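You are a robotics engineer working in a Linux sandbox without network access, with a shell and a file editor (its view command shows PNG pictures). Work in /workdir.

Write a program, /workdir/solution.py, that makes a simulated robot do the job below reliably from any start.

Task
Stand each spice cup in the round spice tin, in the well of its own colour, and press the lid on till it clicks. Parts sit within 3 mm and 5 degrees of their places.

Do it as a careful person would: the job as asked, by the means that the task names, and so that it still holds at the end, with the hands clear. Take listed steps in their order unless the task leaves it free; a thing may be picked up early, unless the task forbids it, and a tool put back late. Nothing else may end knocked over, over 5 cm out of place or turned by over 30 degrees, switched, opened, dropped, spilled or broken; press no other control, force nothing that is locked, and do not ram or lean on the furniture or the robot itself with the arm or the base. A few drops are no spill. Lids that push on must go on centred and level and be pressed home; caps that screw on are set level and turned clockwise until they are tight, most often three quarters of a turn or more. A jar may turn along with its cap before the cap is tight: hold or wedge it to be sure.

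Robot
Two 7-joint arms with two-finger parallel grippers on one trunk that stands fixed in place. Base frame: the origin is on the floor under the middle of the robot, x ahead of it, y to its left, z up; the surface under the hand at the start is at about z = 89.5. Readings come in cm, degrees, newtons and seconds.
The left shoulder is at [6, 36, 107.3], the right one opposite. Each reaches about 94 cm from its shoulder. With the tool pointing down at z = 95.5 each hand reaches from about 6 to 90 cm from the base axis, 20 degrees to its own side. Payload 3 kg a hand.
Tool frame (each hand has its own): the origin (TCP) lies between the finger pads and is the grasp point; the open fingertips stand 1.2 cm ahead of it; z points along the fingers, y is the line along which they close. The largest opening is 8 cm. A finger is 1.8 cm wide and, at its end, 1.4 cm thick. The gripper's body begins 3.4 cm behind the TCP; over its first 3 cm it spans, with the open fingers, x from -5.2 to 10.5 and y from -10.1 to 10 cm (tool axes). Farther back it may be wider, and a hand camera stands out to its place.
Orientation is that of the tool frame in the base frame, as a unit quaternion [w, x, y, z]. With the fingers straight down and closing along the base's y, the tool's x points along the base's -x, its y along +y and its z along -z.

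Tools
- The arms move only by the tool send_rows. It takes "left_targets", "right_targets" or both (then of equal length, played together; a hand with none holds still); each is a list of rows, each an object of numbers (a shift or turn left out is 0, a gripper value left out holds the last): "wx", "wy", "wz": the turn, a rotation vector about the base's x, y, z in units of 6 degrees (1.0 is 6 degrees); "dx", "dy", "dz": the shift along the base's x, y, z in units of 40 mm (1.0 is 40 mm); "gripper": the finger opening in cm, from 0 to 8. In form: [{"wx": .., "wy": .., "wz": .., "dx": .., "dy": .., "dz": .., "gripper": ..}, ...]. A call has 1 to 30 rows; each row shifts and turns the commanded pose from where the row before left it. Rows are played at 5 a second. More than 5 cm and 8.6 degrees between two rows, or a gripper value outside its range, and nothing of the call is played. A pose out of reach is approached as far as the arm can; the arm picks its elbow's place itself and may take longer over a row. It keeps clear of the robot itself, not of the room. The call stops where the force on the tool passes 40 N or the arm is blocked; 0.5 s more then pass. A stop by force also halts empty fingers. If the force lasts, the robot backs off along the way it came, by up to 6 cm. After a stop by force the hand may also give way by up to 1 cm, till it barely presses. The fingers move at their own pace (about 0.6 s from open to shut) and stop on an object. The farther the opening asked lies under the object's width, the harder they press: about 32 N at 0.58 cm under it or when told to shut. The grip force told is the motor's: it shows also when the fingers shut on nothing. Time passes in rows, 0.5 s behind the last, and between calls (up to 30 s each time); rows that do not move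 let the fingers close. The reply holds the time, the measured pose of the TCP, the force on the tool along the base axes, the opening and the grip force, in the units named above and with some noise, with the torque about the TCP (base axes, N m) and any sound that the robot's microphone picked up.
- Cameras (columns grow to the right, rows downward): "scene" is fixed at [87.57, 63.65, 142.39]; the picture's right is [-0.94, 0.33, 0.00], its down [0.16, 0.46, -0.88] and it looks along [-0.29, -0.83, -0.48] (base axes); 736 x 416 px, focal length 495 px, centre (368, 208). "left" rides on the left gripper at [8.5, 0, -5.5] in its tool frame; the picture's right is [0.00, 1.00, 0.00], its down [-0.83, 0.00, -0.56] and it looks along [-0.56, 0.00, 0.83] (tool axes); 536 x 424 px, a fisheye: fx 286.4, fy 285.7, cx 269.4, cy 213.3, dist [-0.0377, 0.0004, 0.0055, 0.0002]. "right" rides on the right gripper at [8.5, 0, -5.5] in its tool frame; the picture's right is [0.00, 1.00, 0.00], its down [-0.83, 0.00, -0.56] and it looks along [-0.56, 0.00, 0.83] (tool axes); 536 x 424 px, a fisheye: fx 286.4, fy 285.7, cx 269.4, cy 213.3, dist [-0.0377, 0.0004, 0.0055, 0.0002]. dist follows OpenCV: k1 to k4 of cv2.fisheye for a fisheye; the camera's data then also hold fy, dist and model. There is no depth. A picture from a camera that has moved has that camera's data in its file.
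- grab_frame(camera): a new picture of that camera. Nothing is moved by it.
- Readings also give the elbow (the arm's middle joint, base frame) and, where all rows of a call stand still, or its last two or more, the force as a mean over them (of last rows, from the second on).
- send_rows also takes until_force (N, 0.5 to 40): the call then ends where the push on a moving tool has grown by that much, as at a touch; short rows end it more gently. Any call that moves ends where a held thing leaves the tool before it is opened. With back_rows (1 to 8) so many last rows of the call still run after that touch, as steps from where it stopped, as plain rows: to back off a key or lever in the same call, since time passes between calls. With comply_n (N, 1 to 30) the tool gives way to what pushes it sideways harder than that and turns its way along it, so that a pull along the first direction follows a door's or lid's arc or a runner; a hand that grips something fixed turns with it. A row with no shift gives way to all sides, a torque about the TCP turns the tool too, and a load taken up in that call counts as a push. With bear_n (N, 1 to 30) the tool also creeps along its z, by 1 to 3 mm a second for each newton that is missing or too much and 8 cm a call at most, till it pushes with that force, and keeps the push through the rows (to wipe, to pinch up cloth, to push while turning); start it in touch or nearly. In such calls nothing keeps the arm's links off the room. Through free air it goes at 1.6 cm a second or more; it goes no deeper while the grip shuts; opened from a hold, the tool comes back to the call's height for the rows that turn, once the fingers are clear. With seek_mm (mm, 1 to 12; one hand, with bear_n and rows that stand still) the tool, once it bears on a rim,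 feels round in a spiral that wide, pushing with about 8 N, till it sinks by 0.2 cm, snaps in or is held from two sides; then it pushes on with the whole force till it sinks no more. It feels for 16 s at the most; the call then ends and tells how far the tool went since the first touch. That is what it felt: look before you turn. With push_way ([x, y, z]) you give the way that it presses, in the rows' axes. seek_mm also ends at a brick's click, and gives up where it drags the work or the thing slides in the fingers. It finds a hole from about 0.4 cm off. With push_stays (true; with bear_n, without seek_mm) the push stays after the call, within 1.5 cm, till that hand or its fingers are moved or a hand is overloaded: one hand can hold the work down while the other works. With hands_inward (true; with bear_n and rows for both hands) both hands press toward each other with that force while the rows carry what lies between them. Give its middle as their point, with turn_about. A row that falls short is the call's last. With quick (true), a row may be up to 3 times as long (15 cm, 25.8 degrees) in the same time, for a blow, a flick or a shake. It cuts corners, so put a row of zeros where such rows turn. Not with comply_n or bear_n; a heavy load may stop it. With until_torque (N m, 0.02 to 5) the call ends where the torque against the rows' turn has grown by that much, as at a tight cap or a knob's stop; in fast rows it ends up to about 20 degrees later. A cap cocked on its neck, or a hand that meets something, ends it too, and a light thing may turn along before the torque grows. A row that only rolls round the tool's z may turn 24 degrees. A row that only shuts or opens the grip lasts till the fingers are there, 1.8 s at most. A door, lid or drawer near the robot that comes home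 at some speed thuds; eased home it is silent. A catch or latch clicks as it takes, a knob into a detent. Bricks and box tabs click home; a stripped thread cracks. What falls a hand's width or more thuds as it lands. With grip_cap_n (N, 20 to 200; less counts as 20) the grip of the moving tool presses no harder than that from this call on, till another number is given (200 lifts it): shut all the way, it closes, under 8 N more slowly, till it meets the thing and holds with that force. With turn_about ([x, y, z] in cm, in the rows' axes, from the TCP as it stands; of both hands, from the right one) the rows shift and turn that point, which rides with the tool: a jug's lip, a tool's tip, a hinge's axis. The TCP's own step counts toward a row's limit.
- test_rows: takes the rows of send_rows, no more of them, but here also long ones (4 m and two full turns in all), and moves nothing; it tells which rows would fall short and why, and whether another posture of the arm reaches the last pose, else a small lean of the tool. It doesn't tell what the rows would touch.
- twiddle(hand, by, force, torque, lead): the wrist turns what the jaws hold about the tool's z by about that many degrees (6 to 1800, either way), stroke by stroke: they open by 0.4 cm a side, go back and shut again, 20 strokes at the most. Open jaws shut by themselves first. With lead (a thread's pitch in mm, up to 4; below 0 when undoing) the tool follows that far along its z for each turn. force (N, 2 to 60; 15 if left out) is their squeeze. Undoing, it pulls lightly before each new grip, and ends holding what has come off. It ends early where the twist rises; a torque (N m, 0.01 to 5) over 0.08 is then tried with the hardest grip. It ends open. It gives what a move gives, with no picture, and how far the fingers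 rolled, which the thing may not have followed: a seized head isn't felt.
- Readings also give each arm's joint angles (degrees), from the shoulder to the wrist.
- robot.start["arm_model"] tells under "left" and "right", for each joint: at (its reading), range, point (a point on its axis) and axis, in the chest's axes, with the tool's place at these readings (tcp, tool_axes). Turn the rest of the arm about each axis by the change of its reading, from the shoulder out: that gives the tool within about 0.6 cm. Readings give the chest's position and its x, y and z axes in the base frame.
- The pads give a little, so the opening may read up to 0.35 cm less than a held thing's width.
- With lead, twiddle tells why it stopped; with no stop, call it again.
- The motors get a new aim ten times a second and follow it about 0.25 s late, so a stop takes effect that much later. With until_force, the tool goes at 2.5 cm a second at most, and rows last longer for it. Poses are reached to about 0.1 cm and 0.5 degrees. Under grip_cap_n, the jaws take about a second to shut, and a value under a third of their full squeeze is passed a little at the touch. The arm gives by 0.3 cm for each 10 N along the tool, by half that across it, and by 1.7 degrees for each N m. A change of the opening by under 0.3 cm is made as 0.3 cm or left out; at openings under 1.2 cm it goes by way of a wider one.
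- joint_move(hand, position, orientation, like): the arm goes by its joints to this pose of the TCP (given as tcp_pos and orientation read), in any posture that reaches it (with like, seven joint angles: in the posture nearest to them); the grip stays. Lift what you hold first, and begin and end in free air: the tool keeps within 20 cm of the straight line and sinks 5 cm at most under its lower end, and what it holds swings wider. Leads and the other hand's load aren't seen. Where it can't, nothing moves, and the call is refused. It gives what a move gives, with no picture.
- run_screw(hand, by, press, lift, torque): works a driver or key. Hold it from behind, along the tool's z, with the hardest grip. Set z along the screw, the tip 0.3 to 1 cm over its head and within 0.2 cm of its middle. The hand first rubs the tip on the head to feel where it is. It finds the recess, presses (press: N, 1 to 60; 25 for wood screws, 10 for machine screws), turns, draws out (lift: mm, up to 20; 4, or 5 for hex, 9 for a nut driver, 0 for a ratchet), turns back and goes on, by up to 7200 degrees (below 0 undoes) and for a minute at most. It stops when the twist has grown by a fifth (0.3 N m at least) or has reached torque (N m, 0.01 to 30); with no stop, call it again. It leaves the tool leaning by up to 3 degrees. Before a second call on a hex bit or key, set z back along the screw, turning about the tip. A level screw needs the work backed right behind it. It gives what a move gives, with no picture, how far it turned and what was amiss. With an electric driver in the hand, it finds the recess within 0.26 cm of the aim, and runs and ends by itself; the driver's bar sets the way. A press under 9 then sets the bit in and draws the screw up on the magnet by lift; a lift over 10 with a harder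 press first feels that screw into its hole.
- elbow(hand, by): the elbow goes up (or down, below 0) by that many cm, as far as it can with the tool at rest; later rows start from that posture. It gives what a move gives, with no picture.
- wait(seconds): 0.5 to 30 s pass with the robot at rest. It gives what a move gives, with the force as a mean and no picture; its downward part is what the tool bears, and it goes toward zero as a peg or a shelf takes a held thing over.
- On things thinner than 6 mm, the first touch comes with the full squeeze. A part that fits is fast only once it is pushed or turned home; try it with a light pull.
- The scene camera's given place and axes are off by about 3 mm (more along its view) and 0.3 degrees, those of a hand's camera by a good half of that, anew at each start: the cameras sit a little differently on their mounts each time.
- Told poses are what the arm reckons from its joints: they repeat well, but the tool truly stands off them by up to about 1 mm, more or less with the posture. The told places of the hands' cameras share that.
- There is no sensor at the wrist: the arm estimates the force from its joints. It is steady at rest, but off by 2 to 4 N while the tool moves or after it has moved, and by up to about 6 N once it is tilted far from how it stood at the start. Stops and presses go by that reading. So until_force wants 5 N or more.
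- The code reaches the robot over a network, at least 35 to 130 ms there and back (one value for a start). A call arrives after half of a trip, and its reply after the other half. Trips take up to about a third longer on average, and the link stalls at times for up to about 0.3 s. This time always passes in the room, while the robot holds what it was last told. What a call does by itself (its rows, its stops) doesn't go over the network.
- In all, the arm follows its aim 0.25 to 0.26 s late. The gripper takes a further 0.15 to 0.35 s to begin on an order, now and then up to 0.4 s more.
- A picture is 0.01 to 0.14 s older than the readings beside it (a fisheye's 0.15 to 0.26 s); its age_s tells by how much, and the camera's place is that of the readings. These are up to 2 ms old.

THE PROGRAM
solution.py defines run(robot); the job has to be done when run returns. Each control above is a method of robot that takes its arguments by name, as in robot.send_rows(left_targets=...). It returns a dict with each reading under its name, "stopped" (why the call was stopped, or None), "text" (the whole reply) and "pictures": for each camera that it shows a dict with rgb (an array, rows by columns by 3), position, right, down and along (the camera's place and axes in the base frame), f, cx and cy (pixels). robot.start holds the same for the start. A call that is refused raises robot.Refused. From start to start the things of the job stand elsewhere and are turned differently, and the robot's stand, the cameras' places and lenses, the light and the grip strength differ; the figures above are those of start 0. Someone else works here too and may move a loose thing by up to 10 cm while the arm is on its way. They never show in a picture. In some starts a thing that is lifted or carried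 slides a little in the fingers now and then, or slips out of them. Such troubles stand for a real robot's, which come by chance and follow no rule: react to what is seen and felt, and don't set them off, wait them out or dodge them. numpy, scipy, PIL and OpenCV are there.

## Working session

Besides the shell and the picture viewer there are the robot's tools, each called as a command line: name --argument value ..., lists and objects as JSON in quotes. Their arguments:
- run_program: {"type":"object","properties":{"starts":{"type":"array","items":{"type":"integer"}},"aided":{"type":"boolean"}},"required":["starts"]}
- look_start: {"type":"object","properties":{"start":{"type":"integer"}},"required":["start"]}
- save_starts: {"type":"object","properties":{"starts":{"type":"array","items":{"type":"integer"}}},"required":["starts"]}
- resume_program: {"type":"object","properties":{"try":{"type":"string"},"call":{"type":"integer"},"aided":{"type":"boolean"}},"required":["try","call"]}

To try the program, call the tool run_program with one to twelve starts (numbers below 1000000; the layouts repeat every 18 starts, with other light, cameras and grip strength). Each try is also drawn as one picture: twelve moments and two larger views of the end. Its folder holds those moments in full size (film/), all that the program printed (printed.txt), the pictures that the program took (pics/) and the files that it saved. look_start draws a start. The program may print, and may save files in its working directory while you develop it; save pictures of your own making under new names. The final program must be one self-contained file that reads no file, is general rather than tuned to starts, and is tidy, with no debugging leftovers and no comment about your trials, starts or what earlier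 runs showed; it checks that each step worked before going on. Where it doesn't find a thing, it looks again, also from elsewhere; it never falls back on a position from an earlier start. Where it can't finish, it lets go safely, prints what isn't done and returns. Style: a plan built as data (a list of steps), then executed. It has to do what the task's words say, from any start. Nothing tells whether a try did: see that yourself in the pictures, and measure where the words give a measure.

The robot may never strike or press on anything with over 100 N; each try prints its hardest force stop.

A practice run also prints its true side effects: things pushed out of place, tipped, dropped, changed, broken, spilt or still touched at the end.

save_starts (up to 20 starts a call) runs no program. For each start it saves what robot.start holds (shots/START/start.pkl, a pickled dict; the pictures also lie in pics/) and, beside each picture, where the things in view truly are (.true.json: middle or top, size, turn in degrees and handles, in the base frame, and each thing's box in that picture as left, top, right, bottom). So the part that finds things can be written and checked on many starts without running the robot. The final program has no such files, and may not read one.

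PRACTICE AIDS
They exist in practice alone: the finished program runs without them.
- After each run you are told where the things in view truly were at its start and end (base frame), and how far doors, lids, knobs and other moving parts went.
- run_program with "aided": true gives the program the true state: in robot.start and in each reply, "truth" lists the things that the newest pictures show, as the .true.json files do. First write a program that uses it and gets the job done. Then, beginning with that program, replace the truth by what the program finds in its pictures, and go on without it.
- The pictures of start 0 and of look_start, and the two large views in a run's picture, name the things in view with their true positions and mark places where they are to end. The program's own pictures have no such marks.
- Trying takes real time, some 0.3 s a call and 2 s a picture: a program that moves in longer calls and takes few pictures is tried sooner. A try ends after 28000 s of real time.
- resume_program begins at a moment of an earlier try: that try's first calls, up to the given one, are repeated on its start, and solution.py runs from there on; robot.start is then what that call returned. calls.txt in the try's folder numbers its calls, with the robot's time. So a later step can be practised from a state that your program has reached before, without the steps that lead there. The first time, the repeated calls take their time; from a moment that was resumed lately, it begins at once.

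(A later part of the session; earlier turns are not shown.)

```bash
cd /workdir; ls; wc -l src/*; cat src/a_model.py
```

```text
calib.py
colstat.py
dev.py
dump.py
geo.py
grid.py
mk.py
mont.py
mont2.py
pics
probe2.py
runs
shots
show.py
solution.py
src
start0
t_blue.py
t_cl.py
t_close.py
t_find.py
t_gam.py
t_plan.py
t_sv.py
tail_log.py
tail_survey.py
view
  312 src/a_model.py
  363 src/b_vision.py
  104 src/c_arms.py
  155 src/d_room.py
  301 src/e_job.py
 1235 total
"""Stand eight spice cups in the wells of their colours, then press the tin's lid on.

Lengths are in cm, angles in degrees and poses in the robot's base frame.
"""
from collections import namedtuple
from dataclasses import dataclass, replace
from functools import cached_property, lru_cache
from itertools import chain

import cv2
import numpy as np
from scipy import ndimage
from scipy.optimize import linear_sum_assignment
from scipy.spatial.transform import Rotation

UP = np.array([0.0, 0.0, 1.0])
BENCH = 89.5
HANDS = ("right", "left")
SIDE = {"left": 1, "right": -1}


class Setback(Exception):
    """A step didn't go as planned and has to be tried again."""


# ---------------------------------------------------------------- geometry

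def unit(v):
    return v / (np.linalg.norm(v, axis=-1, keepdims=True) + 1e-12)


def turn(rotvec):
    return Rotation.from_rotvec(rotvec, degrees=True).as_matrix()


def rotvec(matrix):
    return Rotation.from_matrix(matrix).as_rotvec(degrees=True)


def angle_between(a, b):
    return np.degrees(np.arccos(np.clip(unit(a) @ unit(b), -1, 1)))


def swing(a, b):
    """The shortest rotation that takes direction a to direction b."""
    return turn(unit(np.cross(a, b)) * angle_between(a, b))


def heading(angle):
    angle = np.radians(angle)
    return np.stack([np.cos(angle), np.sin(angle), np.zeros_like(angle)], -1)


def azimuth(v):
    return np.degrees(np.arctan2(v[1], v[0]))


def apart(a, b):
    """Distance as seen from above."""
    return np.linalg.norm((np.asarray(a) - b)[..., :2], axis=-1)


class Pose(namedtuple("Pose", "pos rot")):
    def apply(self, points):
        return points @ self.rot.T + self.pos

    def local(self, points):
        return (points - self.pos) @ self.rot

    def times(self, other):
        return Pose(self.apply(other.pos), self.rot @ other.rot)

    def inverse(self):
        return Pose(-self.pos @ self.rot, self.rot.T)

    def raised(self, height):
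        return Pose(self.pos + height * UP, self.rot)


def freedom(shift, tilt=(0, 0, 0), frame=np.eye(3), pivot=np.zeros(3)):
    """How far a thing may be off, along a frame's axes and about them through a pivot: columns of (shift, turn)."""
    basis = np.zeros((6, 6))
    basis[:3, :3] = frame * shift
    basis[3:, 3:] = frame * np.radians(tilt)
    basis[:3, 3:] = np.cross(pivot, basis[3:, 3:].T).T
    return basis


# ---------------------------------------------------------------- the parts

BLANK, OUTLINE, CREASE, HUE_CREASE = range(4)      # how a corner of a profile shows in pictures


class Lathe:
    """A solid of revolution. Its profile runs from the axis at the foot to the axis at the top."""
    CELL, PAD = 0.04, 3.0

    def __init__(self, profile, patches=(), knob_width=0.0, grip_height=0.0):
        self.profile = np.array([corner[:2] for corner in profile], float)
        self.marks = [corner[2] for corner in profile]
        self.radius, self.height = self.profile.max(0)
        self.knob_width, self.grip_height = knob_width, grip_height
        along = unit(np.diff(self.profile, axis=0))
        self.normals = np.c_[along[:, 1], -along[:, 0]]
        # Painted spots: r, z, the normal's r and z, weight, whether black, and the angle round the axis.
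        self.patches = np.array([(*patch, angle) for patch in patches
                                 for angle in np.radians(np.arange(0, 360, 20))])
        self.hull = cv2.convexHull(self.profile.astype(np.float32))[:, 0]
        self.shell = np.vstack([r * heading(np.arange(0, 360, 10)) + z * UP for r, z in self.hull if r > 0])

    @cached_property
    def _distances(self):
        r, z = np.meshgrid(np.arange(0, self.radius + self.PAD, self.CELL),
                           np.arange(-self.PAD, self.height + self.PAD, self.CELL), indexing="ij")
        section = np.vstack([self.profile, self.profile[::-1] * [-1, 1]]).astype(np.float32)
        return -np.vectorize(lambda a, b: cv2.pointPolygonTest(section, (a, b), True))(r, z)

    def distance(self, points):
        """Signed distance of points, given in the solid's frame, from its surface."""
        cell = np.stack([np.hypot(points[..., 0], points[..., 1]), points[..., 2] + self.PAD], -1) / self.CELL
        near = np.clip(np.rint(cell), 0, np.array(self._distances.shape) - 1).astype(int)
        beyond = np.maximum(np.linalg.norm(cell - near, axis=-1) - 1, 0) * self.CELL
        return self._distances[near[..., 0], near[..., 1]] + beyond

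    def edges(self, eye):
        """The edges that may show from an eye: points, tangents, and how much brightness counts."""
        eye_r, eye_angle = np.hypot(*eye[:2]) + 1e-9, azimuth(eye)
        parts = []
        for i, ((r, z), mark) in enumerate(zip(self.profile, self.marks)):
            if mark == BLANK:
                continue
            angles = np.linspace(0, 360, int(16 + 16 * r), endpoint=False)
            facing = [n_r * (eye_r * np.cos(np.radians(angles)) - r) + n_z * (eye[2] - z) > 0
                      for n_r, n_z in self.normals[i - 1:i + 1]]
            shown = facing[0] != facing[1] if mark == OUTLINE else facing[0] | facing[1]
            parts.append(arc(z * UP, r, eye_angle + angles[shown], 0.1 if mark == HUE_CREASE else 1.0))
            n_r, n_z = self.normals[i]
            if self.marks[i + 1] != BLANK and n_r > 0.9:
                cosine = (r - n_z * (eye[2] - z) / n_r) / eye_r
                heights = np.arange(z + 0.15, self.profile[i + 1, 1] - 0.1, 0.3)
                for side in (-1, 1) if abs(cosine) < 0.95 else ():
                    line = r * heading(eye_angle + side * np.degrees(np.arccos(cosine))) + heights[:, None] * UP
                    parts.append((line, np.tile(UP, (len(line), 1)), np.ones(len(line))))
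        return join(parts)


def arc(centre, radius, angles, brightness=1.0):
    return centre + radius * heading(angles), heading(angles + 90), np.full(len(angles), brightness)


def join(parts):
    return tuple(np.concatenate(column) for column in zip(*parts))


def cup_shape(r):
    return Lathe([(0, 0, BLANK), (r - 0.3, 0, OUTLINE), (r, 0.26, OUTLINE), (r, 3.12, OUTLINE),
                  (r - 0.34, 3.12, CREASE), (r - 0.34, 2.4, BLANK), (0.45, 2.4, BLANK), (0.45, 3.85, BLANK),
                  (0.75, 4.0, OUTLINE), (0.75, 4.75, OUTLINE), (0.6, 4.9, OUTLINE), (0, 4.9, BLANK)],
                 patches=[(r, 0.7, 1, 0, 1, 0), (r, 1.6, 1, 0, 1, 0), (r, 2.5, 1, 0, 1, 0),
                          (r - 0.17, 3.12, 0, 1, 0.8, 0), (0.75, 4.4, 1, 0, 0.4, 0), (0.35, 4.9, 0, 1, 0.3, 0),
                          (r - 0.6, 0, 0, -1, 1, 0), (r / 3, 0, 0, -1, 0.5, 0)],
                 knob_width=1.38, grip_height=4.55)


LID_SHAPE = Lathe([(0, 1.2, BLANK), (8.85, 1.2, BLANK), (8.85, 0, BLANK), (9.12, 0, BLANK),
                   (9.1, 1.44, HUE_CREASE), (0.9, 1.5, BLANK), (0.9, 2.3, BLANK), (1.38, 2.48, OUTLINE),
                   (1.38, 3.75, OUTLINE), (1.15, 4.0, OUTLINE), (0, 4.0, BLANK)],
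                  patches=[(8.5, 1.5, 0, 1, 1, 0), (6.5, 1.5, 0, 1, 0.5, 0), (4.0, 1.5, 0, 1, 0.3, 0),
                           (1.38, 3.0, 1, 0, 1, 1), (0.7, 4.0, 0, 1, 0.7, 1)],
                  knob_width=2.76, grip_height=3.3)
TIN_SHAPE = Lathe([(0, 0, BLANK), (8.75, 0, BLANK), (8.75, 5.6, HUE_CREASE), (8.43, 5.6, OUTLINE),
                   (8.43, 0.35, BLANK), (0, 0.35, BLANK)])
WELL_RING, WELL_FLOOR, WELL_TOP, WELL_PLAY = 5.85, 0.4, 1.3, 0.07
LID_SEAT = 4.4                                     # height of the closed lid's lower edge

CENTRE_CUP = "orange"
RING_CUPS = ("yellow", "red", "green", "blue", "purple", "black", "white")
CUPS = RING_CUPS + (CENTRE_CUP,)
SHAPES = {**dict.fromkeys(RING_CUPS, cup_shape(2.33)), CENTRE_CUP: cup_shape(2.88),
          "lid": LID_SHAPE, "tin": TIN_SHAPE}


@dataclass
class Thing:
    """A cup (named by its colour) or the lid, with the pose of the middle of its foot."""
    name: str
    pose: Pose

    @property
    def shape(self):
        return SHAPES[self.name]

    @property
    def pos(self):
        return self.pose.pos

    @property
    def axis(self):
        return self.pose.rot[:, 2]

    @property
    def tilt(self):
        return angle_between(self.axis, UP)

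    @property
    def middle(self):
        return self.pos + self.axis * self.shape.height / 2

    @property
    def knob(self):
        return self.pos + self.axis * self.shape.grip_height

    @property
    def parts(self):
        return [self]

    def at(self, pose):
        return replace(self, pose=pose)

    def nudged(self, motion):
        """Shifted, and turned about its middle."""
        rot = turn(np.degrees(motion[3:]))
        return self.at(Pose(self.middle + motion[:3] + rot @ (self.pos - self.middle), rot @ self.pose.rot))

    def distance(self, points):
        return self.shape.distance(self.pose.local(points))

    def hides(self, points, eye):
        rays = unit(eye - points)
        size = np.hypot(self.shape.radius, self.shape.height / 2)
        nearest = ((self.middle - points) * rays).sum(1)
        close = np.linalg.norm(points + nearest[:, None] * rays - self.middle, axis=1) < size
        steps = np.maximum(nearest[close, None] + np.arange(-size, size, 0.15), 0)
        hidden = np.zeros(len(points), bool)
        hidden[close] = (self.distance(points[close, None] + steps[..., None] * rays[close, None]) < -0.05).any(1)
        return hidden

    def local_edges(self, eye):
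        return self.shape.edges(eye)

    def edges(self, eye):
        points, tangents, brightness = self.local_edges(self.pose.local(eye))
        return self.pose.apply(points), tangents @ self.pose.rot.T, brightness


class SunkCup(Thing):
    """A cup inside the tin, where its foot doesn't show."""

    def local_edges(self, eye):
        edges = self.shape.edges(eye)
        return tuple(column[edges[0][:, 2] > WELL_TOP] for column in edges)


@dataclass
class Tin(Thing):
    ring: tuple = ()                               # the wells' colours, counter-clockwise from the tin's x
    seated: frozenset = frozenset()                # the cups that stand in their wells

    @property
    def parts(self):
        return [self] + [standing(colour, self.seat(colour), SunkCup) for colour in self.seated]

    def well(self, colour):
        if colour == CENTRE_CUP:
            return WELL_FLOOR * UP
        return WELL_RING * heading(self.ring.index(colour) * 360 / len(self.ring)) + WELL_FLOOR * UP

    def seat(self, name):
        """Where a cup's or the lid's foot belongs."""
        return self.pose.apply(LID_SEAT * UP if name == "lid" else self.well(name))

    def local_edges(self, eye):
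        parts = [self.shape.edges(eye)]
        for colour in CUPS:
            floor, radius = self.well(colour), SHAPES[colour].radius + WELL_PLAY
            if colour in self.seated:
                parts.append(standing(colour, floor, SunkCup).edges(eye))
                continue
            towards = azimuth(eye - floor)
            parts.append(arc(floor + (WELL_TOP - WELL_FLOOR) * UP, radius, towards + np.arange(-75, 76, 10)))
            parts.append(arc(floor, radius - 0.02, towards + np.arange(105, 256, 10)))
        return join(parts)


def standing(name, pos, kind=Thing):
    return kind(name, Pose(np.array(pos, float), np.eye(3)))


# ---------------------------------------------------------------- the hand

def box_surface(low, high, spacing):
    axes = [np.linspace(a, b, int(np.ceil((b - a) / spacing)) + 1) for a, b in zip(low, high)]
    grid = np.stack(np.meshgrid(*axes), -1).reshape(-1, 3)
    return grid[(np.isclose(grid, low) | np.isclose(grid, high)).any(1)]


CAMERA = Pose(np.array([8.5, 0, -5.5]), np.array([[0, -0.83, -0.56], [1, 0, 0], [0, -0.56, 0.83]]))
PALM = box_surface((-2.3, -10.1, -7), (2.3, 10.1, -3.4), 0.9)
BODY = np.vstack([PALM,
                  box_surface((-3.2, -10.4, -11), (3.2, 10.4, -7), 1.6),
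                  box_surface((-5.2, -1.8, -8), (-2.3, 1.8, -4.2), 0.9),
                  box_surface((-4.6, -4.6, -22), (4.6, 9, -11), 2.3),
                  CAMERA.apply(box_surface((-1.7, -1.7, -2.4), (1.7, 1.7, 0.3), 0.9))])
FINGER = np.vstack([box_surface((-0.9, 0, -0.9), (0.9, 1.4, 1.2), 0.35),
                    box_surface((-1.0, 0.6, -2.0), (1.0, 2.1, -0.9), 0.4),
                    box_surface((-1.1, 0.6, -3.4), (1.1, 2.7, -2.0), 0.4)])


def fingers(width):
    one = FINGER + [0, width / 2, 0]
    return np.vstack([one, one * [1, -1, 1]])
```

```bash
cd /workdir; cat src/b_vision.py
```

```text
# ---------------------------------------------------------------- pictures

SIGHT = 55                                         # farther off, a cup is too small to be told
BENCH_RGB = np.array([140, 120, 60]) / 255
# Soft ranges (0 below the first value, 1 between the middle two) of hue, saturation and value,
# in a picture that is balanced so that the bench has BENCH_RGB.
ANY = (-2, -1, 999, 1000)
COLOURS = {
    "red": ((-22, -12, 20, 26), (0.5, 0.7, 2, 3), (0.08, 0.16, 2, 3)),
    "orange": ((17, 23, 36, 41), (0.72, 0.86, 2, 3), (0.18, 0.28, 2, 3)),
    "yellow": ((36, 42, 56, 64), (0.8, 0.9, 2, 3), (0.22, 0.32, 2, 3)),
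    "green": ((58, 72, 160, 175), (0.35, 0.55, 2, 3), (0.06, 0.13, 2, 3)),
    "blue": ((180, 195, 240, 252), (0.2, 0.4, 2, 3), (0.08, 0.16, 2, 3)),
    "purple": ((240, 254, 325, 335), (0.2, 0.4, 2, 3), (0.07, 0.14, 2, 3)),
    "white": (ANY, (-2, -1, 0.27, 0.42), (0.2, 0.32, 2, 3)),
    "black": (ANY, ANY, (-2, -1, 0.19, 0.28)),
    "bench": ((32, 38, 56, 64), (0.26, 0.36, 0.86, 0.94), (0.17, 0.25, 2, 3)),
}


def to_hsv(rgb):
    hsv = cv2.cvtColor(rgb.astype(np.float32), cv2.COLOR_RGB2HSV)
    hsv[..., 0] = (hsv[..., 0] + 25) % 360 - 25
    return hsv


def sample(image, uv):
    """Bilinear lookup at pixel positions of any shape; zero outside the picture."""
    flat = uv.reshape(-1, 2).astype(np.float32)
    block = np.pad(flat, ((0, 256 - len(flat) % 256), (0, 0))).reshape(-1, 256, 2)
    values = cv2.remap(image, block, None, cv2.INTER_LINEAR).reshape(-1, *image.shape[2:])
    return values[:len(flat)].reshape(uv.shape[:-1] + image.shape[2:])


class View:
    """A picture with its camera; for a hand's camera, also the tool's pose and the opening."""

    def __init__(self, picture, tool=None, width=0.0):
        self.picture, self.tool = picture, tool
        self.eye = np.array(picture["position"], float)
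        self.axes = np.array([picture["right"], picture["down"], picture["along"]], float)
        self.clear = self._clear_pixels(width)
        rgb = self._balanced(cv2.GaussianBlur(picture["rgb"].astype(np.float32) / 255, (0, 0), 0.7))
        self.hsv = to_hsv(rgb)
        self.tones = rgb ** 0.6                    # brings out the edges of dark things
        self._colours = {}

    def _clear_pixels(self, width):
        """1 where the room shows: not the frame's border, the lens's dark corners or the own hand."""
        clear = np.zeros(self.picture["rgb"].shape[:2], np.float32)
        clear[4:-4, 4:-4] = 1
        if self.tool is not None:
            rows, columns = np.indices(clear.shape)
            clear[np.hypot(columns - self.picture["cx"], rows - self.picture["cy"]) > self.picture["f"]] = 0
            for points, size in ((fingers(width), 0.22), (PALM, 0.65)):
                points = self.tool.apply(points)
                radii = size * self.picture["f"] / np.linalg.norm(points - self.eye, axis=1)
                for (u, v), radius in zip(self.project(points), radii):
                    cv2.circle(clear, (round(u), round(v)), round(radius), 0, -1)
        return clear

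    def _balanced(self, rgb):
        hue, saturation, value = np.moveaxis(to_hsv(rgb), -1, 0)
        bench = (abs(hue - 49) < 17) & (abs(saturation - 0.55) < 0.27) & (value > 0.2) & (self.clear > 0)
        return rgb * (BENCH_RGB / np.median(rgb[bench], axis=0)).astype(np.float32) if bench.any() else rgb

    def project(self, points):
        x, y, z = np.moveaxis((points - self.eye) @ self.axes.T, -1, 0)
        camera = self.picture
        if camera.get("model") == "fisheye":
            r = np.hypot(x, y) + 1e-9
            theta = np.arctan2(r, z)
            scale = theta * np.polyval([*camera["dist"][::-1], 1], np.minimum(theta, 1.5) ** 2) / r
        else:
            scale = 1 / np.maximum(z, 1e-3)
        return np.stack([camera["cx"] + camera["f"] * x * scale,
                         camera["cy"] + camera.get("fy", camera["f"]) * y * scale], -1)

    def colour(self, name):
        """How well each pixel has this colour, from 0 to 1."""
        if name not in self._colours:
            match = np.prod([np.interp(self.hsv[..., i], limits, (0, 1, 1, 0))
                             for i, limits in enumerate(COLOURS[name])], axis=0)
            if name == "black":
                match *= 1 - np.max([self.colour(other) for other in ("red", "green", "blue", "purple")], axis=0)
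            self._colours[name] = match.astype(np.float32)
        return self._colours[name]

    def clear_of(self, things):
        """Like `clear`, but also without the pixels that these things cover."""
        clear = self.clear.copy()
        for thing in things:
            shell = thing.pose.apply(thing.shape.shell)
            if angle_between(thing.middle - self.eye, self.axes[2]) < 80:
                outline = self.project(shell + 0.4 * unit(shell - thing.middle))
                cv2.fillConvexPoly(clear, cv2.convexHull(outline.astype(np.int32)), 0)
        return clear

    def sees(self, points, things=()):
        seen = (sample(self.clear, self.project(points)) > 0.9) & (np.linalg.norm(points - self.eye, axis=-1) < SIGHT)
        for part in (part for thing in things for part in thing.parts):
            seen[seen] = ~part.hides(points[seen], self.eye)
        return seen

    def nearest_edges(self, uv, normals, span, brightness):
        """Offset along each normal to the strongest edge within span pixels, and a weight for it."""
        steps = np.arange(-span - 1, span + 1.01, 0.5)
        line = uv[:, None] + normals[:, None] * steps[:, None]
        across = normals[:, None, ::-1] * [1, -1]
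        rgb = sum(sample(self.tones, line + k * across) for k in (-1.2, 0, 1.2)) / 3
        red, green, blue = np.moveaxis(rgb[:, 2:] - rgb[:, :-2], -1, 0)
        strength = np.sqrt((brightness[:, None] * (red + green + blue) / 3) ** 2
                           + (red - green) ** 2 / 2 + ((red + green) / 2 - blue) ** 2 / 2)
        before, here, after = strength[:, :-2], strength[:, 1:-1], strength[:, 2:]
        peaks = here * ((here >= before) & (here >= after)) * np.exp(-0.5 * (steps[2:-2] / span) ** 2)
        best = np.arange(len(uv)), peaks.argmax(1)
        bend = np.minimum(before[best] - 2 * here[best] + after[best], -1e-9)
        offsets = steps[2:-2][best[1]] + np.clip(0.25 * (before[best] - after[best]) / bend, -0.3, 0.3)
        return offsets, np.interp(peaks[best], (0.008, 0.03), (0, 1))


# ---------------------------------------------------------------- fitting and finding

def fit_edges(thing, views, basis, others=(), spans=(4, 3, 2, 1.5)):
    """Lay a thing's edges on those in the pictures. Returns it and the share of edges that agree."""
    start, state, support = thing, np.zeros(6), 0.0
    for span in spans:
        rows = []
        for view in views:
            points, tangents, brightness = thing.edges(view.eye)
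            seen = view.sees(points, [thing, *others])
            points, tangents, brightness = points[seen], tangents[seen], brightness[seen]
            uv = view.project(points)
            normals = unit(view.project(points + 0.01 * tangents) - uv)[:, ::-1] * [1, -1]
            slope = np.stack([((view.project(points + step) - uv) * normals).sum(1) * 100
                              for step in np.eye(3) / 100], 1)
            jacobian = np.hstack([slope, np.cross(points - thing.middle, slope)]) @ basis
            rows.append((jacobian, *view.nearest_edges(uv, normals, span, brightness)))
        jacobian, offsets, weights = join(rows)
        if len(offsets) < 12:
            return thing, 0.0
        step = np.zeros(6)
        for scale in (span, span / 2, span / 3, span / 3):
            trust = weights / (1 + ((offsets - jacobian @ step) / scale) ** 2)
            step = np.linalg.solve(jacobian.T * trust @ jacobian + np.eye(6), jacobian.T * trust @ offsets - state)
        state += step
        thing = start.nudged(basis @ state)
        support = np.mean(weights * (abs(offsets - jacobian @ step) < 1.2))
    return thing, support


def colour_match(name, feet, axes, views, others=()):
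    """For many poses of a cup or the lid: how well its colour fills its outline and stops there."""
    shape, colour = SHAPES[name], "white" if name == "lid" else name
    r, z, normal_r, normal_z, area, black, angle = (column[:, None] for column in shape.patches.T)
    around = heading(np.arange(0, 360, 15))
    feet, axes = feet[:, None], axes[:, None]
    total, seen = 0.0, 0.0
    for view in views:
        sight = unit(view.eye - feet - axes * shape.height / 2)
        sideways = unit(np.cross(axes, sight + 1e-6))
        radial = np.cos(angle) * np.cross(sideways, axes) + np.sin(angle) * sideways
        spots = feet + z * axes + r * radial
        facing = ((normal_r * radial + normal_z * axes) * unit(view.eye - spots)).sum(-1)
        weights = area[:, 0] * np.maximum(facing, 0)

        outward = around[:, :1] * sideways + around[:, 1:2] * np.cross(sight, sideways)
        rise = (outward * axes).sum(-1, keepdims=True)
        corner = shape.hull[(rise * shape.hull[:, 1] + np.sqrt(abs(1 - rise ** 2)) * shape.hull[:, 0]).argmax(-1)]
        band = feet + corner[..., 1:] * axes + corner[..., :1] * unit(outward - rise * axes) + 0.55 * outward

        shown = weights * view.sees(spots.reshape(-1, 3), others).reshape(weights.shape)
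        band_shown = view.sees(band.reshape(-1, 3), others).reshape(band.shape[:2])
        uv = view.project(spots)
        paint = sample(view.colour(colour), uv)
        if black.any():
            paint = np.where(black[:, 0], sample(view.colour("black"), uv), paint)
        inside = (shown * paint).sum(1) / (shown.sum(1) + 1e-6)
        outside = (band_shown * sample(view.colour(colour), view.project(band))).sum(1) / (band_shown.sum(1) + 1e-6)
        share = shown.sum(1) / weights.sum(1)
        total, seen = total + share * (inside - 0.8 * outside), seen + share
    return total / np.maximum(seen, 0.4)


def fit_colour(thing, views, basis, rounds=4, count=150):
    """Search round a pose, in ever narrower clouds of tries, for the best colour match."""
    random = np.random.default_rng(0)
    mean, spread = np.zeros(6), np.ones(6)
    for _ in range(rounds):
        tries = mean + spread * np.vstack([np.zeros(6), random.normal(size=(count, 6))])
        motions = tries @ basis.T
        axes = Rotation.from_rotvec(motions[:, 3:]).apply(thing.axis)
        feet = thing.middle + motions[:, :3] - axes * thing.shape.height / 2
        scores = colour_match(thing.name, feet, axes, views) - 0.004 * (tries ** 2).sum(1)
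        best = tries[np.argsort(-scores)[:count // 12]]
        mean, spread = best.mean(0), 0.7 * best.std(0) + 0.25 * spread
    return thing.nudged(basis @ mean)


Sighting = namedtuple("Sighting", "thing score")
NOT_SEEN = Sighting(None, 0.0)
SURE = 0.55                                        # the score from which a sighting is believed


def best_of(sightings):
    return max(sightings, key=lambda sighting: sighting.score, default=NOT_SEEN)


def examine(guess, views, search, play, others):
    """Fit a cup or the lid near a guess, by colour within `search`, then by edges within `play`."""
    thing, support = fit_edges(fit_colour(guess, views, search), views, play, others)
    match = colour_match(thing.name, thing.pos[None], thing.axis[None], views, others)[0]
    return Sighting(thing, np.sqrt(max(match, 0) * support))


STEP = 0.5
GRID = np.stack(np.meshgrid(np.arange(35, 110, STEP), np.arange(-75, 65, STEP), [BENCH], indexing="ij"), -1)[:, :, 0]


@lru_cache(maxsize=32)
def grid_pixels(view, height):
    uv = view.project(GRID + height * UP)
    return uv, view.sees(GRID + height * UP).astype(np.float32)


def ring_kernel(outer, inner=0.0):
    cells = np.arange(-round(outer / STEP), round(outer / STEP) + 1) * STEP
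    distance = np.hypot(*np.meshgrid(cells, cells))
    return ((distance <= outer) & (distance >= inner)).astype(np.float32)


def plan_view(views, colour, height, outer, inner=0.0):
    """For each place on the bench: how much of a level disc or ring at this height has the colour."""
    kernel = ring_kernel(outer, inner)
    amount = seen = 0.0
    for view in views:
        uv, clear = grid_pixels(view, height)
        amount, seen = amount + clear * sample(view.colour(colour), uv), seen + clear
    amount, seen = (cv2.filter2D(a, -1, kernel / kernel.sum()) for a in (amount, seen))
    return amount / np.maximum(seen, 0.5)


def peaks(scores, count, least):
    tops = (scores == ndimage.maximum_filter(scores, 9)) & (scores > least)
    return GRID[tops][np.argsort(-scores[tops])[:count]]


def find_standing(name, views, others):
    """Look for a cup or the lid that stands anywhere on the bench."""
    radius = SHAPES[name].radius
    if name == "lid":
        scores = plan_view(views, "white", 1.5, 8.5) * plan_view(views, "black", 3.2, 1.0)
    else:
        scores = plan_view(views, name, 2.6, radius) - 0.7 * plan_view(views, name, 2.6, 5.0, 4.0)
    scores *= np.minimum(plan_view(views, "bench", 0, radius + 3, radius + 0.5) / 0.3, 1)
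    for other in others:
        if other.name in ("tin", "lid"):
            scores[apart(GRID, other.pos) < other.shape.radius] = 0
    spots = peaks(scores, 6, max(0.1, 0.3 * scores.max()))
    return best_of(fit_standing(standing(name, spot), views, others) for spot in spots)


def looks_bare(view, spot, radius):
    """False if the picture shows something other than the bench within this radius of a spot."""
    points = GRID[apart(GRID, spot) < radius]
    covered = view.sees(points) & (sample(view.colour("bench"), view.project(points)) < 0.5)
    return covered.mean() < 0.25


def fit_standing(thing, views, others):
    return examine(thing, views, freedom((0.8, 0.8, 0)), freedom((1, 1, 0.03)), others)


def fit_held(thing, view):
    """Measure how a cup or the lid hangs in the fingers. A slide or swing counts only if it shows clearly."""
    sightings = []
    for size, doubt in (0.15, 0.0), (1, 0.04), (4, 0.1):
        play = freedom(size * np.array([0.15, 0.1, 0.15]), size * np.array([1.0, 3.0, 0.0]),
                       view.tool.rot, view.tool.pos - thing.middle)
        guess = fit_colour(thing, [view], play) if size > 1 else thing
        fitted, support = fit_edges(guess, [view], play, (), (8, 5, 3, 2, 1.5) if size >= 1 else (3, 2, 1.5))
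        sightings.append(Sighting(fitted, support - doubt))
    return best_of(sightings)


def fit_in_well(name, tin, view):
    """Measure a cup that is either down in its well or caught on the well's edge."""
    seated = standing(name, tin.seat(name), SunkCup)
    guesses = [seated] + [seated.nudged(np.r_[0.15 * way + 0.55 * UP, 0.15 * np.cross(way, UP)])
                          for way in heading(np.arange(0, 360, 60))] + [seated.nudged(np.r_[0.8 * UP, 0, 0, 0])]
    others = [replace(tin, seated=tin.seated - {name})]
    fits = [fit_edges(guess, [view], freedom((0.1, 0.1, 0.15), (2, 2, 0)), others) for guess in guesses]
    return best_of(Sighting(cup, support + 0.05 * (guess is seated)) for guess, (cup, support) in zip(guesses, fits))


def fit_tin(tin, views, others=()):
    return Sighting(*fit_edges(tin, views, freedom((1, 1, 0.3), (0, 0, 4)), others, (8, 5, 3, 2, 1.5)))


def find_tin(views, ring=(), seated=frozenset(), others=()):
    """Look for the tin by its ring of colours. Reads the wells' order if it isn't known yet."""
    maps = {name: plan_view(views, name, WELL_FLOOR + 3.1, SHAPES[name].radius, 1.7) if name in seated
            else plan_view(views, name, WELL_TOP - 0.4, 1.6) for name in CUPS}
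    circle = ring_kernel(WELL_RING + 0.3, WELL_RING - 0.3).astype(np.uint8)
    scores = 2 * maps[CENTRE_CUP] + sum(cv2.dilate(maps[name], circle) for name in RING_CUPS)
    count = len(RING_CUPS)
    sightings = []
    for spot in peaks(scores, 2, 3.0):
        cells = ((spot + WELL_RING * heading(np.arange(count * 24) * 15 / count) - GRID[0, 0]) / STEP)[:, 1::-1]
        wells = np.array([sample(maps[name], cells) for name in ring or RING_CUPS]).reshape(count, count, 24)
        options = []
        for phase in range(24):
            orders = ([np.roll(np.arange(count), shift) for shift in range(count)] if ring
                      else [linear_sum_assignment(wells[..., phase].T, maximize=True)[1]])
            options += [(wells[order, np.arange(count), phase].sum(), phase, order) for order in orders]
        match, phase, order = max(options, key=lambda option: option[0])
        yaw = phase * 15 / count + (order.argmin() * 360 / count if ring else 0)
        tin = Tin("tin", Pose(spot, turn(yaw * UP)), ring or tuple(RING_CUPS[i] for i in order), seated)
        if match > 2.0:
            sightings.append(fit_tin(fit_tin(tin, views, others).thing, views, others))
    return best_of(sightings)


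class Clutter:
    """The bench's top and what else stands on it, in cells of 1 cm."""
    PLAN = GRID[::2, ::2]
    CELLS = PLAN[:, :, None] + np.arange(1, 19)[:, None] * UP

    def __init__(self, views, things):
        self.top = self._bench_top(views, things)
        unknown = self.top & np.all([apart(self.PLAN, thing.pos) > thing.shape.radius + 2 for thing in things], 0)
        pixels = [view.project(self.CELLS) for view in views]
        shown = [sample(view.clear, uv) > 0.9 for view, uv in zip(views, pixels)]
        solid = np.zeros(self.CELLS.shape[:3], bool)
        for colour in CUPS:
            # A thing fills the cells that have its colour in every view; it counts as an upright prism.
            votes = sum(seen & (sample(cv2.dilate(view.colour(colour), np.ones((3, 3))), uv) > 0.4)
                        for view, seen, uv in zip(views, shown, pixels))
            agreed = votes == sum(shown)
            low = (agreed & (votes >= 3))[..., :9]
            labels, count = ndimage.label(low.any(-1) & unknown, np.ones((3, 3)))
            for outline in (labels == label for label in range(1, count + 1)):
                if low[outline, :4].any(-1).sum() >= 8:
                    areas = agreed[outline].sum(0)
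                    ends = (areas < 0.55 * np.maximum.accumulate(areas))
                    solid[outline, :np.append(ends, True).argmax()] = True
        self.gaps = ndimage.distance_transform_edt(~solid) if solid.any() else np.full(solid.shape, 99.0)

    def _bench_top(self, views, things):
        clear = [view.clear_of(things) for view in views]
        seen = sum(sample(mask, view.project(self.PLAN)) for view, mask in zip(views, clear))
        bench = sum(sample(mask * view.colour("bench"), view.project(self.PLAN)) for view, mask in zip(views, clear))
        bare = ndimage.binary_opening((bench > 0.8 * seen) & (seen > 2.5), iterations=2)
        for thing in things:
            bare |= apart(self.PLAN, thing.pos) < thing.shape.radius
        top = np.zeros(bare.shape, np.uint8)
        cv2.fillConvexPoly(top, cv2.convexHull(np.argwhere(bare)[:, ::-1].astype(np.int32)), 1)
        return ndimage.binary_erosion(top, iterations=2)

    def distance(self, points):
        cells = np.moveaxis(points - self.CELLS[0, 0, 0], -1, 0)
        return ndimage.map_coordinates(self.gaps, cells, order=1, cval=99) - 0.5
```

```bash
cd /workdir; cat src/c_arms.py src/d_room.py
```

```text
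# ---------------------------------------------------------------- the arms

DOWN = np.diag([-1.0, 1.0, -1.0])
SHOULDERS = {hand: np.array([6, 36 * side, 107.3]) for hand, side in SIDE.items()}
WRIST_BACK, WRIST_ASIDE, WRIST_REACH = 20.7, 8.8, 70.8
ROLL_RANGE = 135                                   # the last joint's travel to either side of its middle
STILL = [{"dx": 0.0}] * 3                          # rows in which the arm settles


def tool_rot(yaw, tilt=0.0):
    """Fingers down, leaning by tilt away from the camera, which is on the robot's side at yaw 0."""
    return turn(yaw * UP) @ turn([0, -tilt, 0]) @ DOWN


def middle_yaw(hand, pos):
    return azimuth(pos - SHOULDERS[hand]) - 45 * SIDE[hand]


def yaw_of(hand, pose):
    """The tool's yaw, counted so that it never passes the stop of the last joint."""
    middle = middle_yaw(hand, pose.pos)
    return middle + (azimuth(pose.rot[:, 1]) - middle + 90) % 360 - 180


def in_reach(hand, pose):
    x, y, z = pose.local(SHOULDERS[hand])
    return (np.hypot(np.hypot(x, y) - WRIST_ASIDE, z + WRIST_BACK) < WRIST_REACH
            and abs(yaw_of(hand, pose) - middle_yaw(hand, pose.pos)) < ROLL_RANGE)


def straight_path(hand, start, goal, stride):
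    """Poses from start to goal, in steps of at most `stride` that begin and end gently."""
    yaws = yaw_of(hand, start), yaw_of(hand, goal)
    first, last = (turn(-yaw * UP) @ pose.rot for yaw, pose in zip(yaws, (start, goal)))
    lean = rotvec(last @ first.T)
    needed = max(np.linalg.norm(goal.pos - start.pos) / stride, np.hypot(yaws[1] - yaws[0], np.linalg.norm(lean)) / 8)
    count = np.arange(1, int(needed) + 4)
    steps = np.minimum(np.minimum(count, count[::-1]), 3)
    return [Pose(start.pos + s * (goal.pos - start.pos),
                 turn(np.interp(s, (0, 1), yaws) * UP) @ turn(s * lean) @ first)
            for s in np.r_[0, steps.cumsum()] / steps.sum()]


class Arms:
    """Both arms, with their newest readings."""

    def __init__(self, robot):
        self.robot, self.readings = robot, robot.start
        self.sounds = []

    def tool(self, hand):
        w, x, y, z = self.readings[f"{hand}_orientation"]
        return Pose(np.array(self.readings[f"{hand}_tcp_pos"], float), Rotation.from_quat([x, y, z, w]).as_matrix())

    def width(self, hand):
        return self.readings[f"{hand}_width"]

    def view(self, hand, picture):
        return View(picture, self.tool(hand), self.width(hand))

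    def look(self, hand):
        return self.view(hand, self.robot.grab_frame(camera=hand)["pictures"][hand])

    def send(self, hand, rows, **options):
        """Play rows; returns why they were stopped, if they were."""
        for first in range(0, len(rows), 30):
            try:
                self.readings = self.robot.send_rows(**{f"{hand}_targets": rows[first:first + 30]}, **options)
            except self.robot.Refused as refusal:
                raise Setback(f"the robot refused a move ({refusal})") from None
            self.sounds += [line for line in self.readings["text"].splitlines() if line.startswith("heard")]
            if self.readings["stopped"]:
                return self.readings["stopped"]
        return None

    def rows(self, hand, goals, stride):
        rows, start = [], self.tool(hand)
        for goal in goals:
            path = straight_path(hand, start, goal, stride)
            for a, b in zip(path, path[1:]):
                values = *((b.pos - a.pos) / 4), *(rotvec(b.rot @ a.rot.T) / 6)
                rows.append(dict(zip(("dx", "dy", "dz", "wx", "wy", "wz"), map(float, values))))
            start = goal
        return rows

    def go(self, hand, *goals, stride=3.5):
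        """Through free air, by way of some poses to the last, and come to rest there."""
        for _ in range(2):
            stopped = self.send(hand, self.rows(hand, goals, stride) + STILL)
            if stopped:
                raise Setback(f"the {hand} arm was stopped ({stopped})")
            goals, tool = goals[-1:], self.tool(hand)
            if np.linalg.norm(tool.pos - goals[0].pos) < 0.4 and np.linalg.norm(rotvec(tool.rot @ goals[0].rot.T)) < 1.5:
                return
        raise Setback(f"the {hand} arm fell short")

    def feel(self, hand, goal, force=7, stride=0.45):
        """Slowly towards a pose, until something pushes back; returns whether something did."""
        return bool(self.send(hand, self.rows(hand, [goal], stride), until_force=force))

    def grip(self, hand, width):
        self.send(hand, [{"gripper": float(width)}])


# ---------------------------------------------------------------- choosing grasps and ways

CARRY = 7.3                                        # height above the bench at which a thing's foot is carried
YAWS = np.arange(0, 360, 10)
TILTS = (0, 10, -10, 18, -18, 26, -26, 34, -34, 45, -45, 55, -55)
RELAY_COST = 3.0

Choice = namedtuple("Choice", "cost pose")
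Transfer = namedtuple("Transfer", "cost hand grasp placing spot")    # without a spot it ends at the tin
NO_CHOICE = Choice(np.inf, None)
NO_TRANSFER = Transfer(np.inf, None, None, None, None)


def cheapest(options, default):
    return min(options, key=lambda option: option.cost, default=default)


def open_width(thing):
    """The opening with which a knob is approached: narrower where the tin's wall and other knobs are near."""
    return thing.shape.knob_width + (2.1 if thing.pos[2] < BENCH + 0.2 or thing.name == "lid" else 1.3)


def release_width(thing):
    return thing.shape.knob_width + 0.95


def hover(pose, thing):
    """The pose above this one from which the thing is approached and at which it is carried."""
    return pose.raised(max(BENCH + CARRY + thing.shape.grip_height - pose.pos[2], 3.5))


def grasps(thing, tilt):
    """Tool poses all round the knob. Leaning fingers take it higher, so that their tips stay off the rim."""
    higher = 1.2 * (np.cos(np.radians(tilt)) - 1) + 0.9 * abs(np.sin(np.radians(tilt)))
    return [Pose(thing.knob + higher * thing.axis, swing(UP, thing.axis) @ tool_rot(azimuth(thing.axis) + yaw, tilt))
            for yaw in YAWS]


def in_hand(thing, tool):
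    return thing.at(tool.inverse().times(thing.pose))


def placing(held, foot, rot):
    """The tool pose nearest to `rot` at which a held thing stands upright with its foot at this place."""
    if angle_between(rot @ held.axis, UP) > (1.0 if held.name == "lid" else 2.5):
        rot = swing(rot @ held.axis, UP) @ rot
    return Pose(foot - rot @ held.pos, rot)


class Room:
    """Where the things stand, and the room that they leave for the hands."""

    def __init__(self):
        self.things = {}                           # the tin, the lid and the loose cups, as far as they are found
        self.clutter = None

    @property
    def tin(self):
        return self.things["tin"]

    def others(self, name):
        return [thing for thing in self.things.values() if thing.name != name]

    def distance(self, points, things):
        gaps = self.clutter.distance(points) if self.clutter else np.full(points.shape[:-1], 99.0)
        for part in (part for thing in things for part in thing.parts):
            near = (apart(points, part.middle) < part.shape.radius + 5) & (points[..., 2] < part.middle[2] + 9)
            gaps[near] = np.minimum(gaps[near], part.distance(points[near]))
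        return gaps

    def gaps(self, poses, width, name=None, load=None):
        """For each tool pose, how much room the hand and its load have; the thing `name` may be touched."""
        points = np.vstack([BODY, fingers(width)] + ([load.pose.apply(load.shape.shell)] if load else []))
        points = np.stack([pose.apply(points) for pose in poses])
        gaps = np.minimum(self.distance(points, self.others(name)), points[..., 2] - BENCH)
        body, tips = gaps[:, :len(BODY)].min(1), gaps[:, len(BODY):].min(1)
        return np.minimum((body - 0.5) / 1.6, tips)     # the body's shape is known less well

    def choose(self, hand, poses, thing, width, yaw=None):
        """The tool pose, for taking or leaving a thing, that has most room and suits the arm best."""
        poses = [pose for pose in poses if in_reach(hand, pose) and in_reach(hand, hover(pose, thing))
                 and thing.distance(pose.apply(BODY)).min() > 0.5]
        if not poses:
            return NO_CHOICE
        gaps = np.min([self.gaps([pose.raised(rise) for pose in poses], width, thing.name) for rise in (0, 2, 5)], 0)
        yaws = np.array([yaw_of(hand, pose) for pose in poses])
        costs = (1.8 * np.maximum(1 - gaps, 0) ** 2 + ((yaws - middle_yaw(hand, thing.pos) - 25 * SIDE[hand]) / 130) ** 2
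                 + (0 if yaw is None else abs(yaws - yaw) / 150))
        return cheapest((Choice(cost, pose) for cost, pose, gap in zip(costs, poses, gaps) if gap > 0.1), NO_CHOICE)

    def choose_placing(self, hand, held, foot, yaw=None):
        level = swing(DOWN @ held.axis, UP) @ DOWN if angle_between(DOWN @ held.axis, UP) > 2.5 else DOWN
        poses = [placing(held, foot, turn(angle * UP) @ level) for angle in YAWS]
        return self.choose(hand, poses, standing(held.name, foot), release_width(held), yaw)

    def choose_transfer(self, thing, spot=None, hands=HANDS):
        """The best hand and grasp to bring a thing to a spot on the bench, or else to its seat in the tin."""
        foot = self.tin.seat(thing.name) if spot is None else spot
        best = NO_TRANSFER
        for tilt in TILTS:
            for hand in hands:
                cost = (tilt / 10) ** 2 * (0.6 if spot is None else 0.15) + 0.3 * HANDS.index(hand)
                if cost >= best.cost:
                    continue
                grasp = self.choose(hand, grasps(thing, tilt), thing, open_width(thing))
                if grasp.pose:
                    place = self.choose_placing(hand, in_hand(thing, grasp.pose), foot, yaw_of(hand, grasp.pose))
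                    transfer = Transfer(cost + grasp.cost + place.cost, hand, grasp.pose, place.pose, spot)
                    best = cheapest([best, transfer], best)
        return best

    def free_spots(self, thing, near, count=10):
        """Places on the bench with room for a thing, the nearest to `near` first."""
        radius, cells = thing.shape.radius, self.clutter.PLAN
        inland = ndimage.distance_transform_edt(self.clutter.top) - radius
        room = np.min([self.clutter.distance(cells + UP)]
                      + [apart(cells, other.pos) - other.shape.radius for other in self.others(thing.name)], 0) - radius
        costs = np.where((inland > 0) & (room > 1.5), apart(cells, near) + 3 * np.maximum(5 - room, 0), np.inf)
        for _ in range(count):
            if np.isfinite(costs.min()):
                spot = cells[np.unravel_index(costs.argmin(), costs.shape)]
                costs[apart(cells, spot) < 6] = np.inf
                yield spot

    def choose_next_move(self, thing):
        """Straight to its seat if that goes well; if not, first to a spot from which it does."""
        direct = self.choose_transfer(thing)
        if direct.cost < RELAY_COST + 2:
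            return direct
        for spot in self.free_spots(thing, np.array([self.tin.pos[0] - 5, 0, BENCH])):
            first = self.choose_transfer(thing, spot)
            if first.cost + RELAY_COST < direct.cost:
                second = self.choose_transfer(standing(thing.name, spot))
                if first.cost + RELAY_COST + second.cost < direct.cost:
                    return first
        if direct.hand is None:
            raise Setback("no grasp has room enough")
        return direct

    def route(self, hand, start, goal, width, load):
        """Poses by way of which the hand gets to a goal: straight if there is room, else drawn back and up."""
        needed = min(1.0, self.gaps([start, goal], width, load=load).min() - 0.2)
        options = []
        for back, rise in (0, 0), (4, 0), (0, 3), (8, 3), (14, 8), (22, 12):
            ends = [Pose(pose.pos + back * unit((SHOULDERS[hand] - pose.pos) * [1, 1, 0]) + rise * UP, pose.rot)
                    for pose in (start, goal)] if back or rise else []
            poses = [start, *ends, goal]
            path = [pose for a, b in zip(poses, poses[1:]) for pose in straight_path(hand, a, b, 1.5)]
            lack = needed - self.gaps(path, width, load=load).min()
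            options.append(Choice(max(lack, 0) + 0.1 * sum(not in_reach(hand, pose) for pose in path[3:-3]), poses[1:]))
            if options[-1].cost == 0:
                break
        return cheapest(options, NO_CHOICE).pose
```

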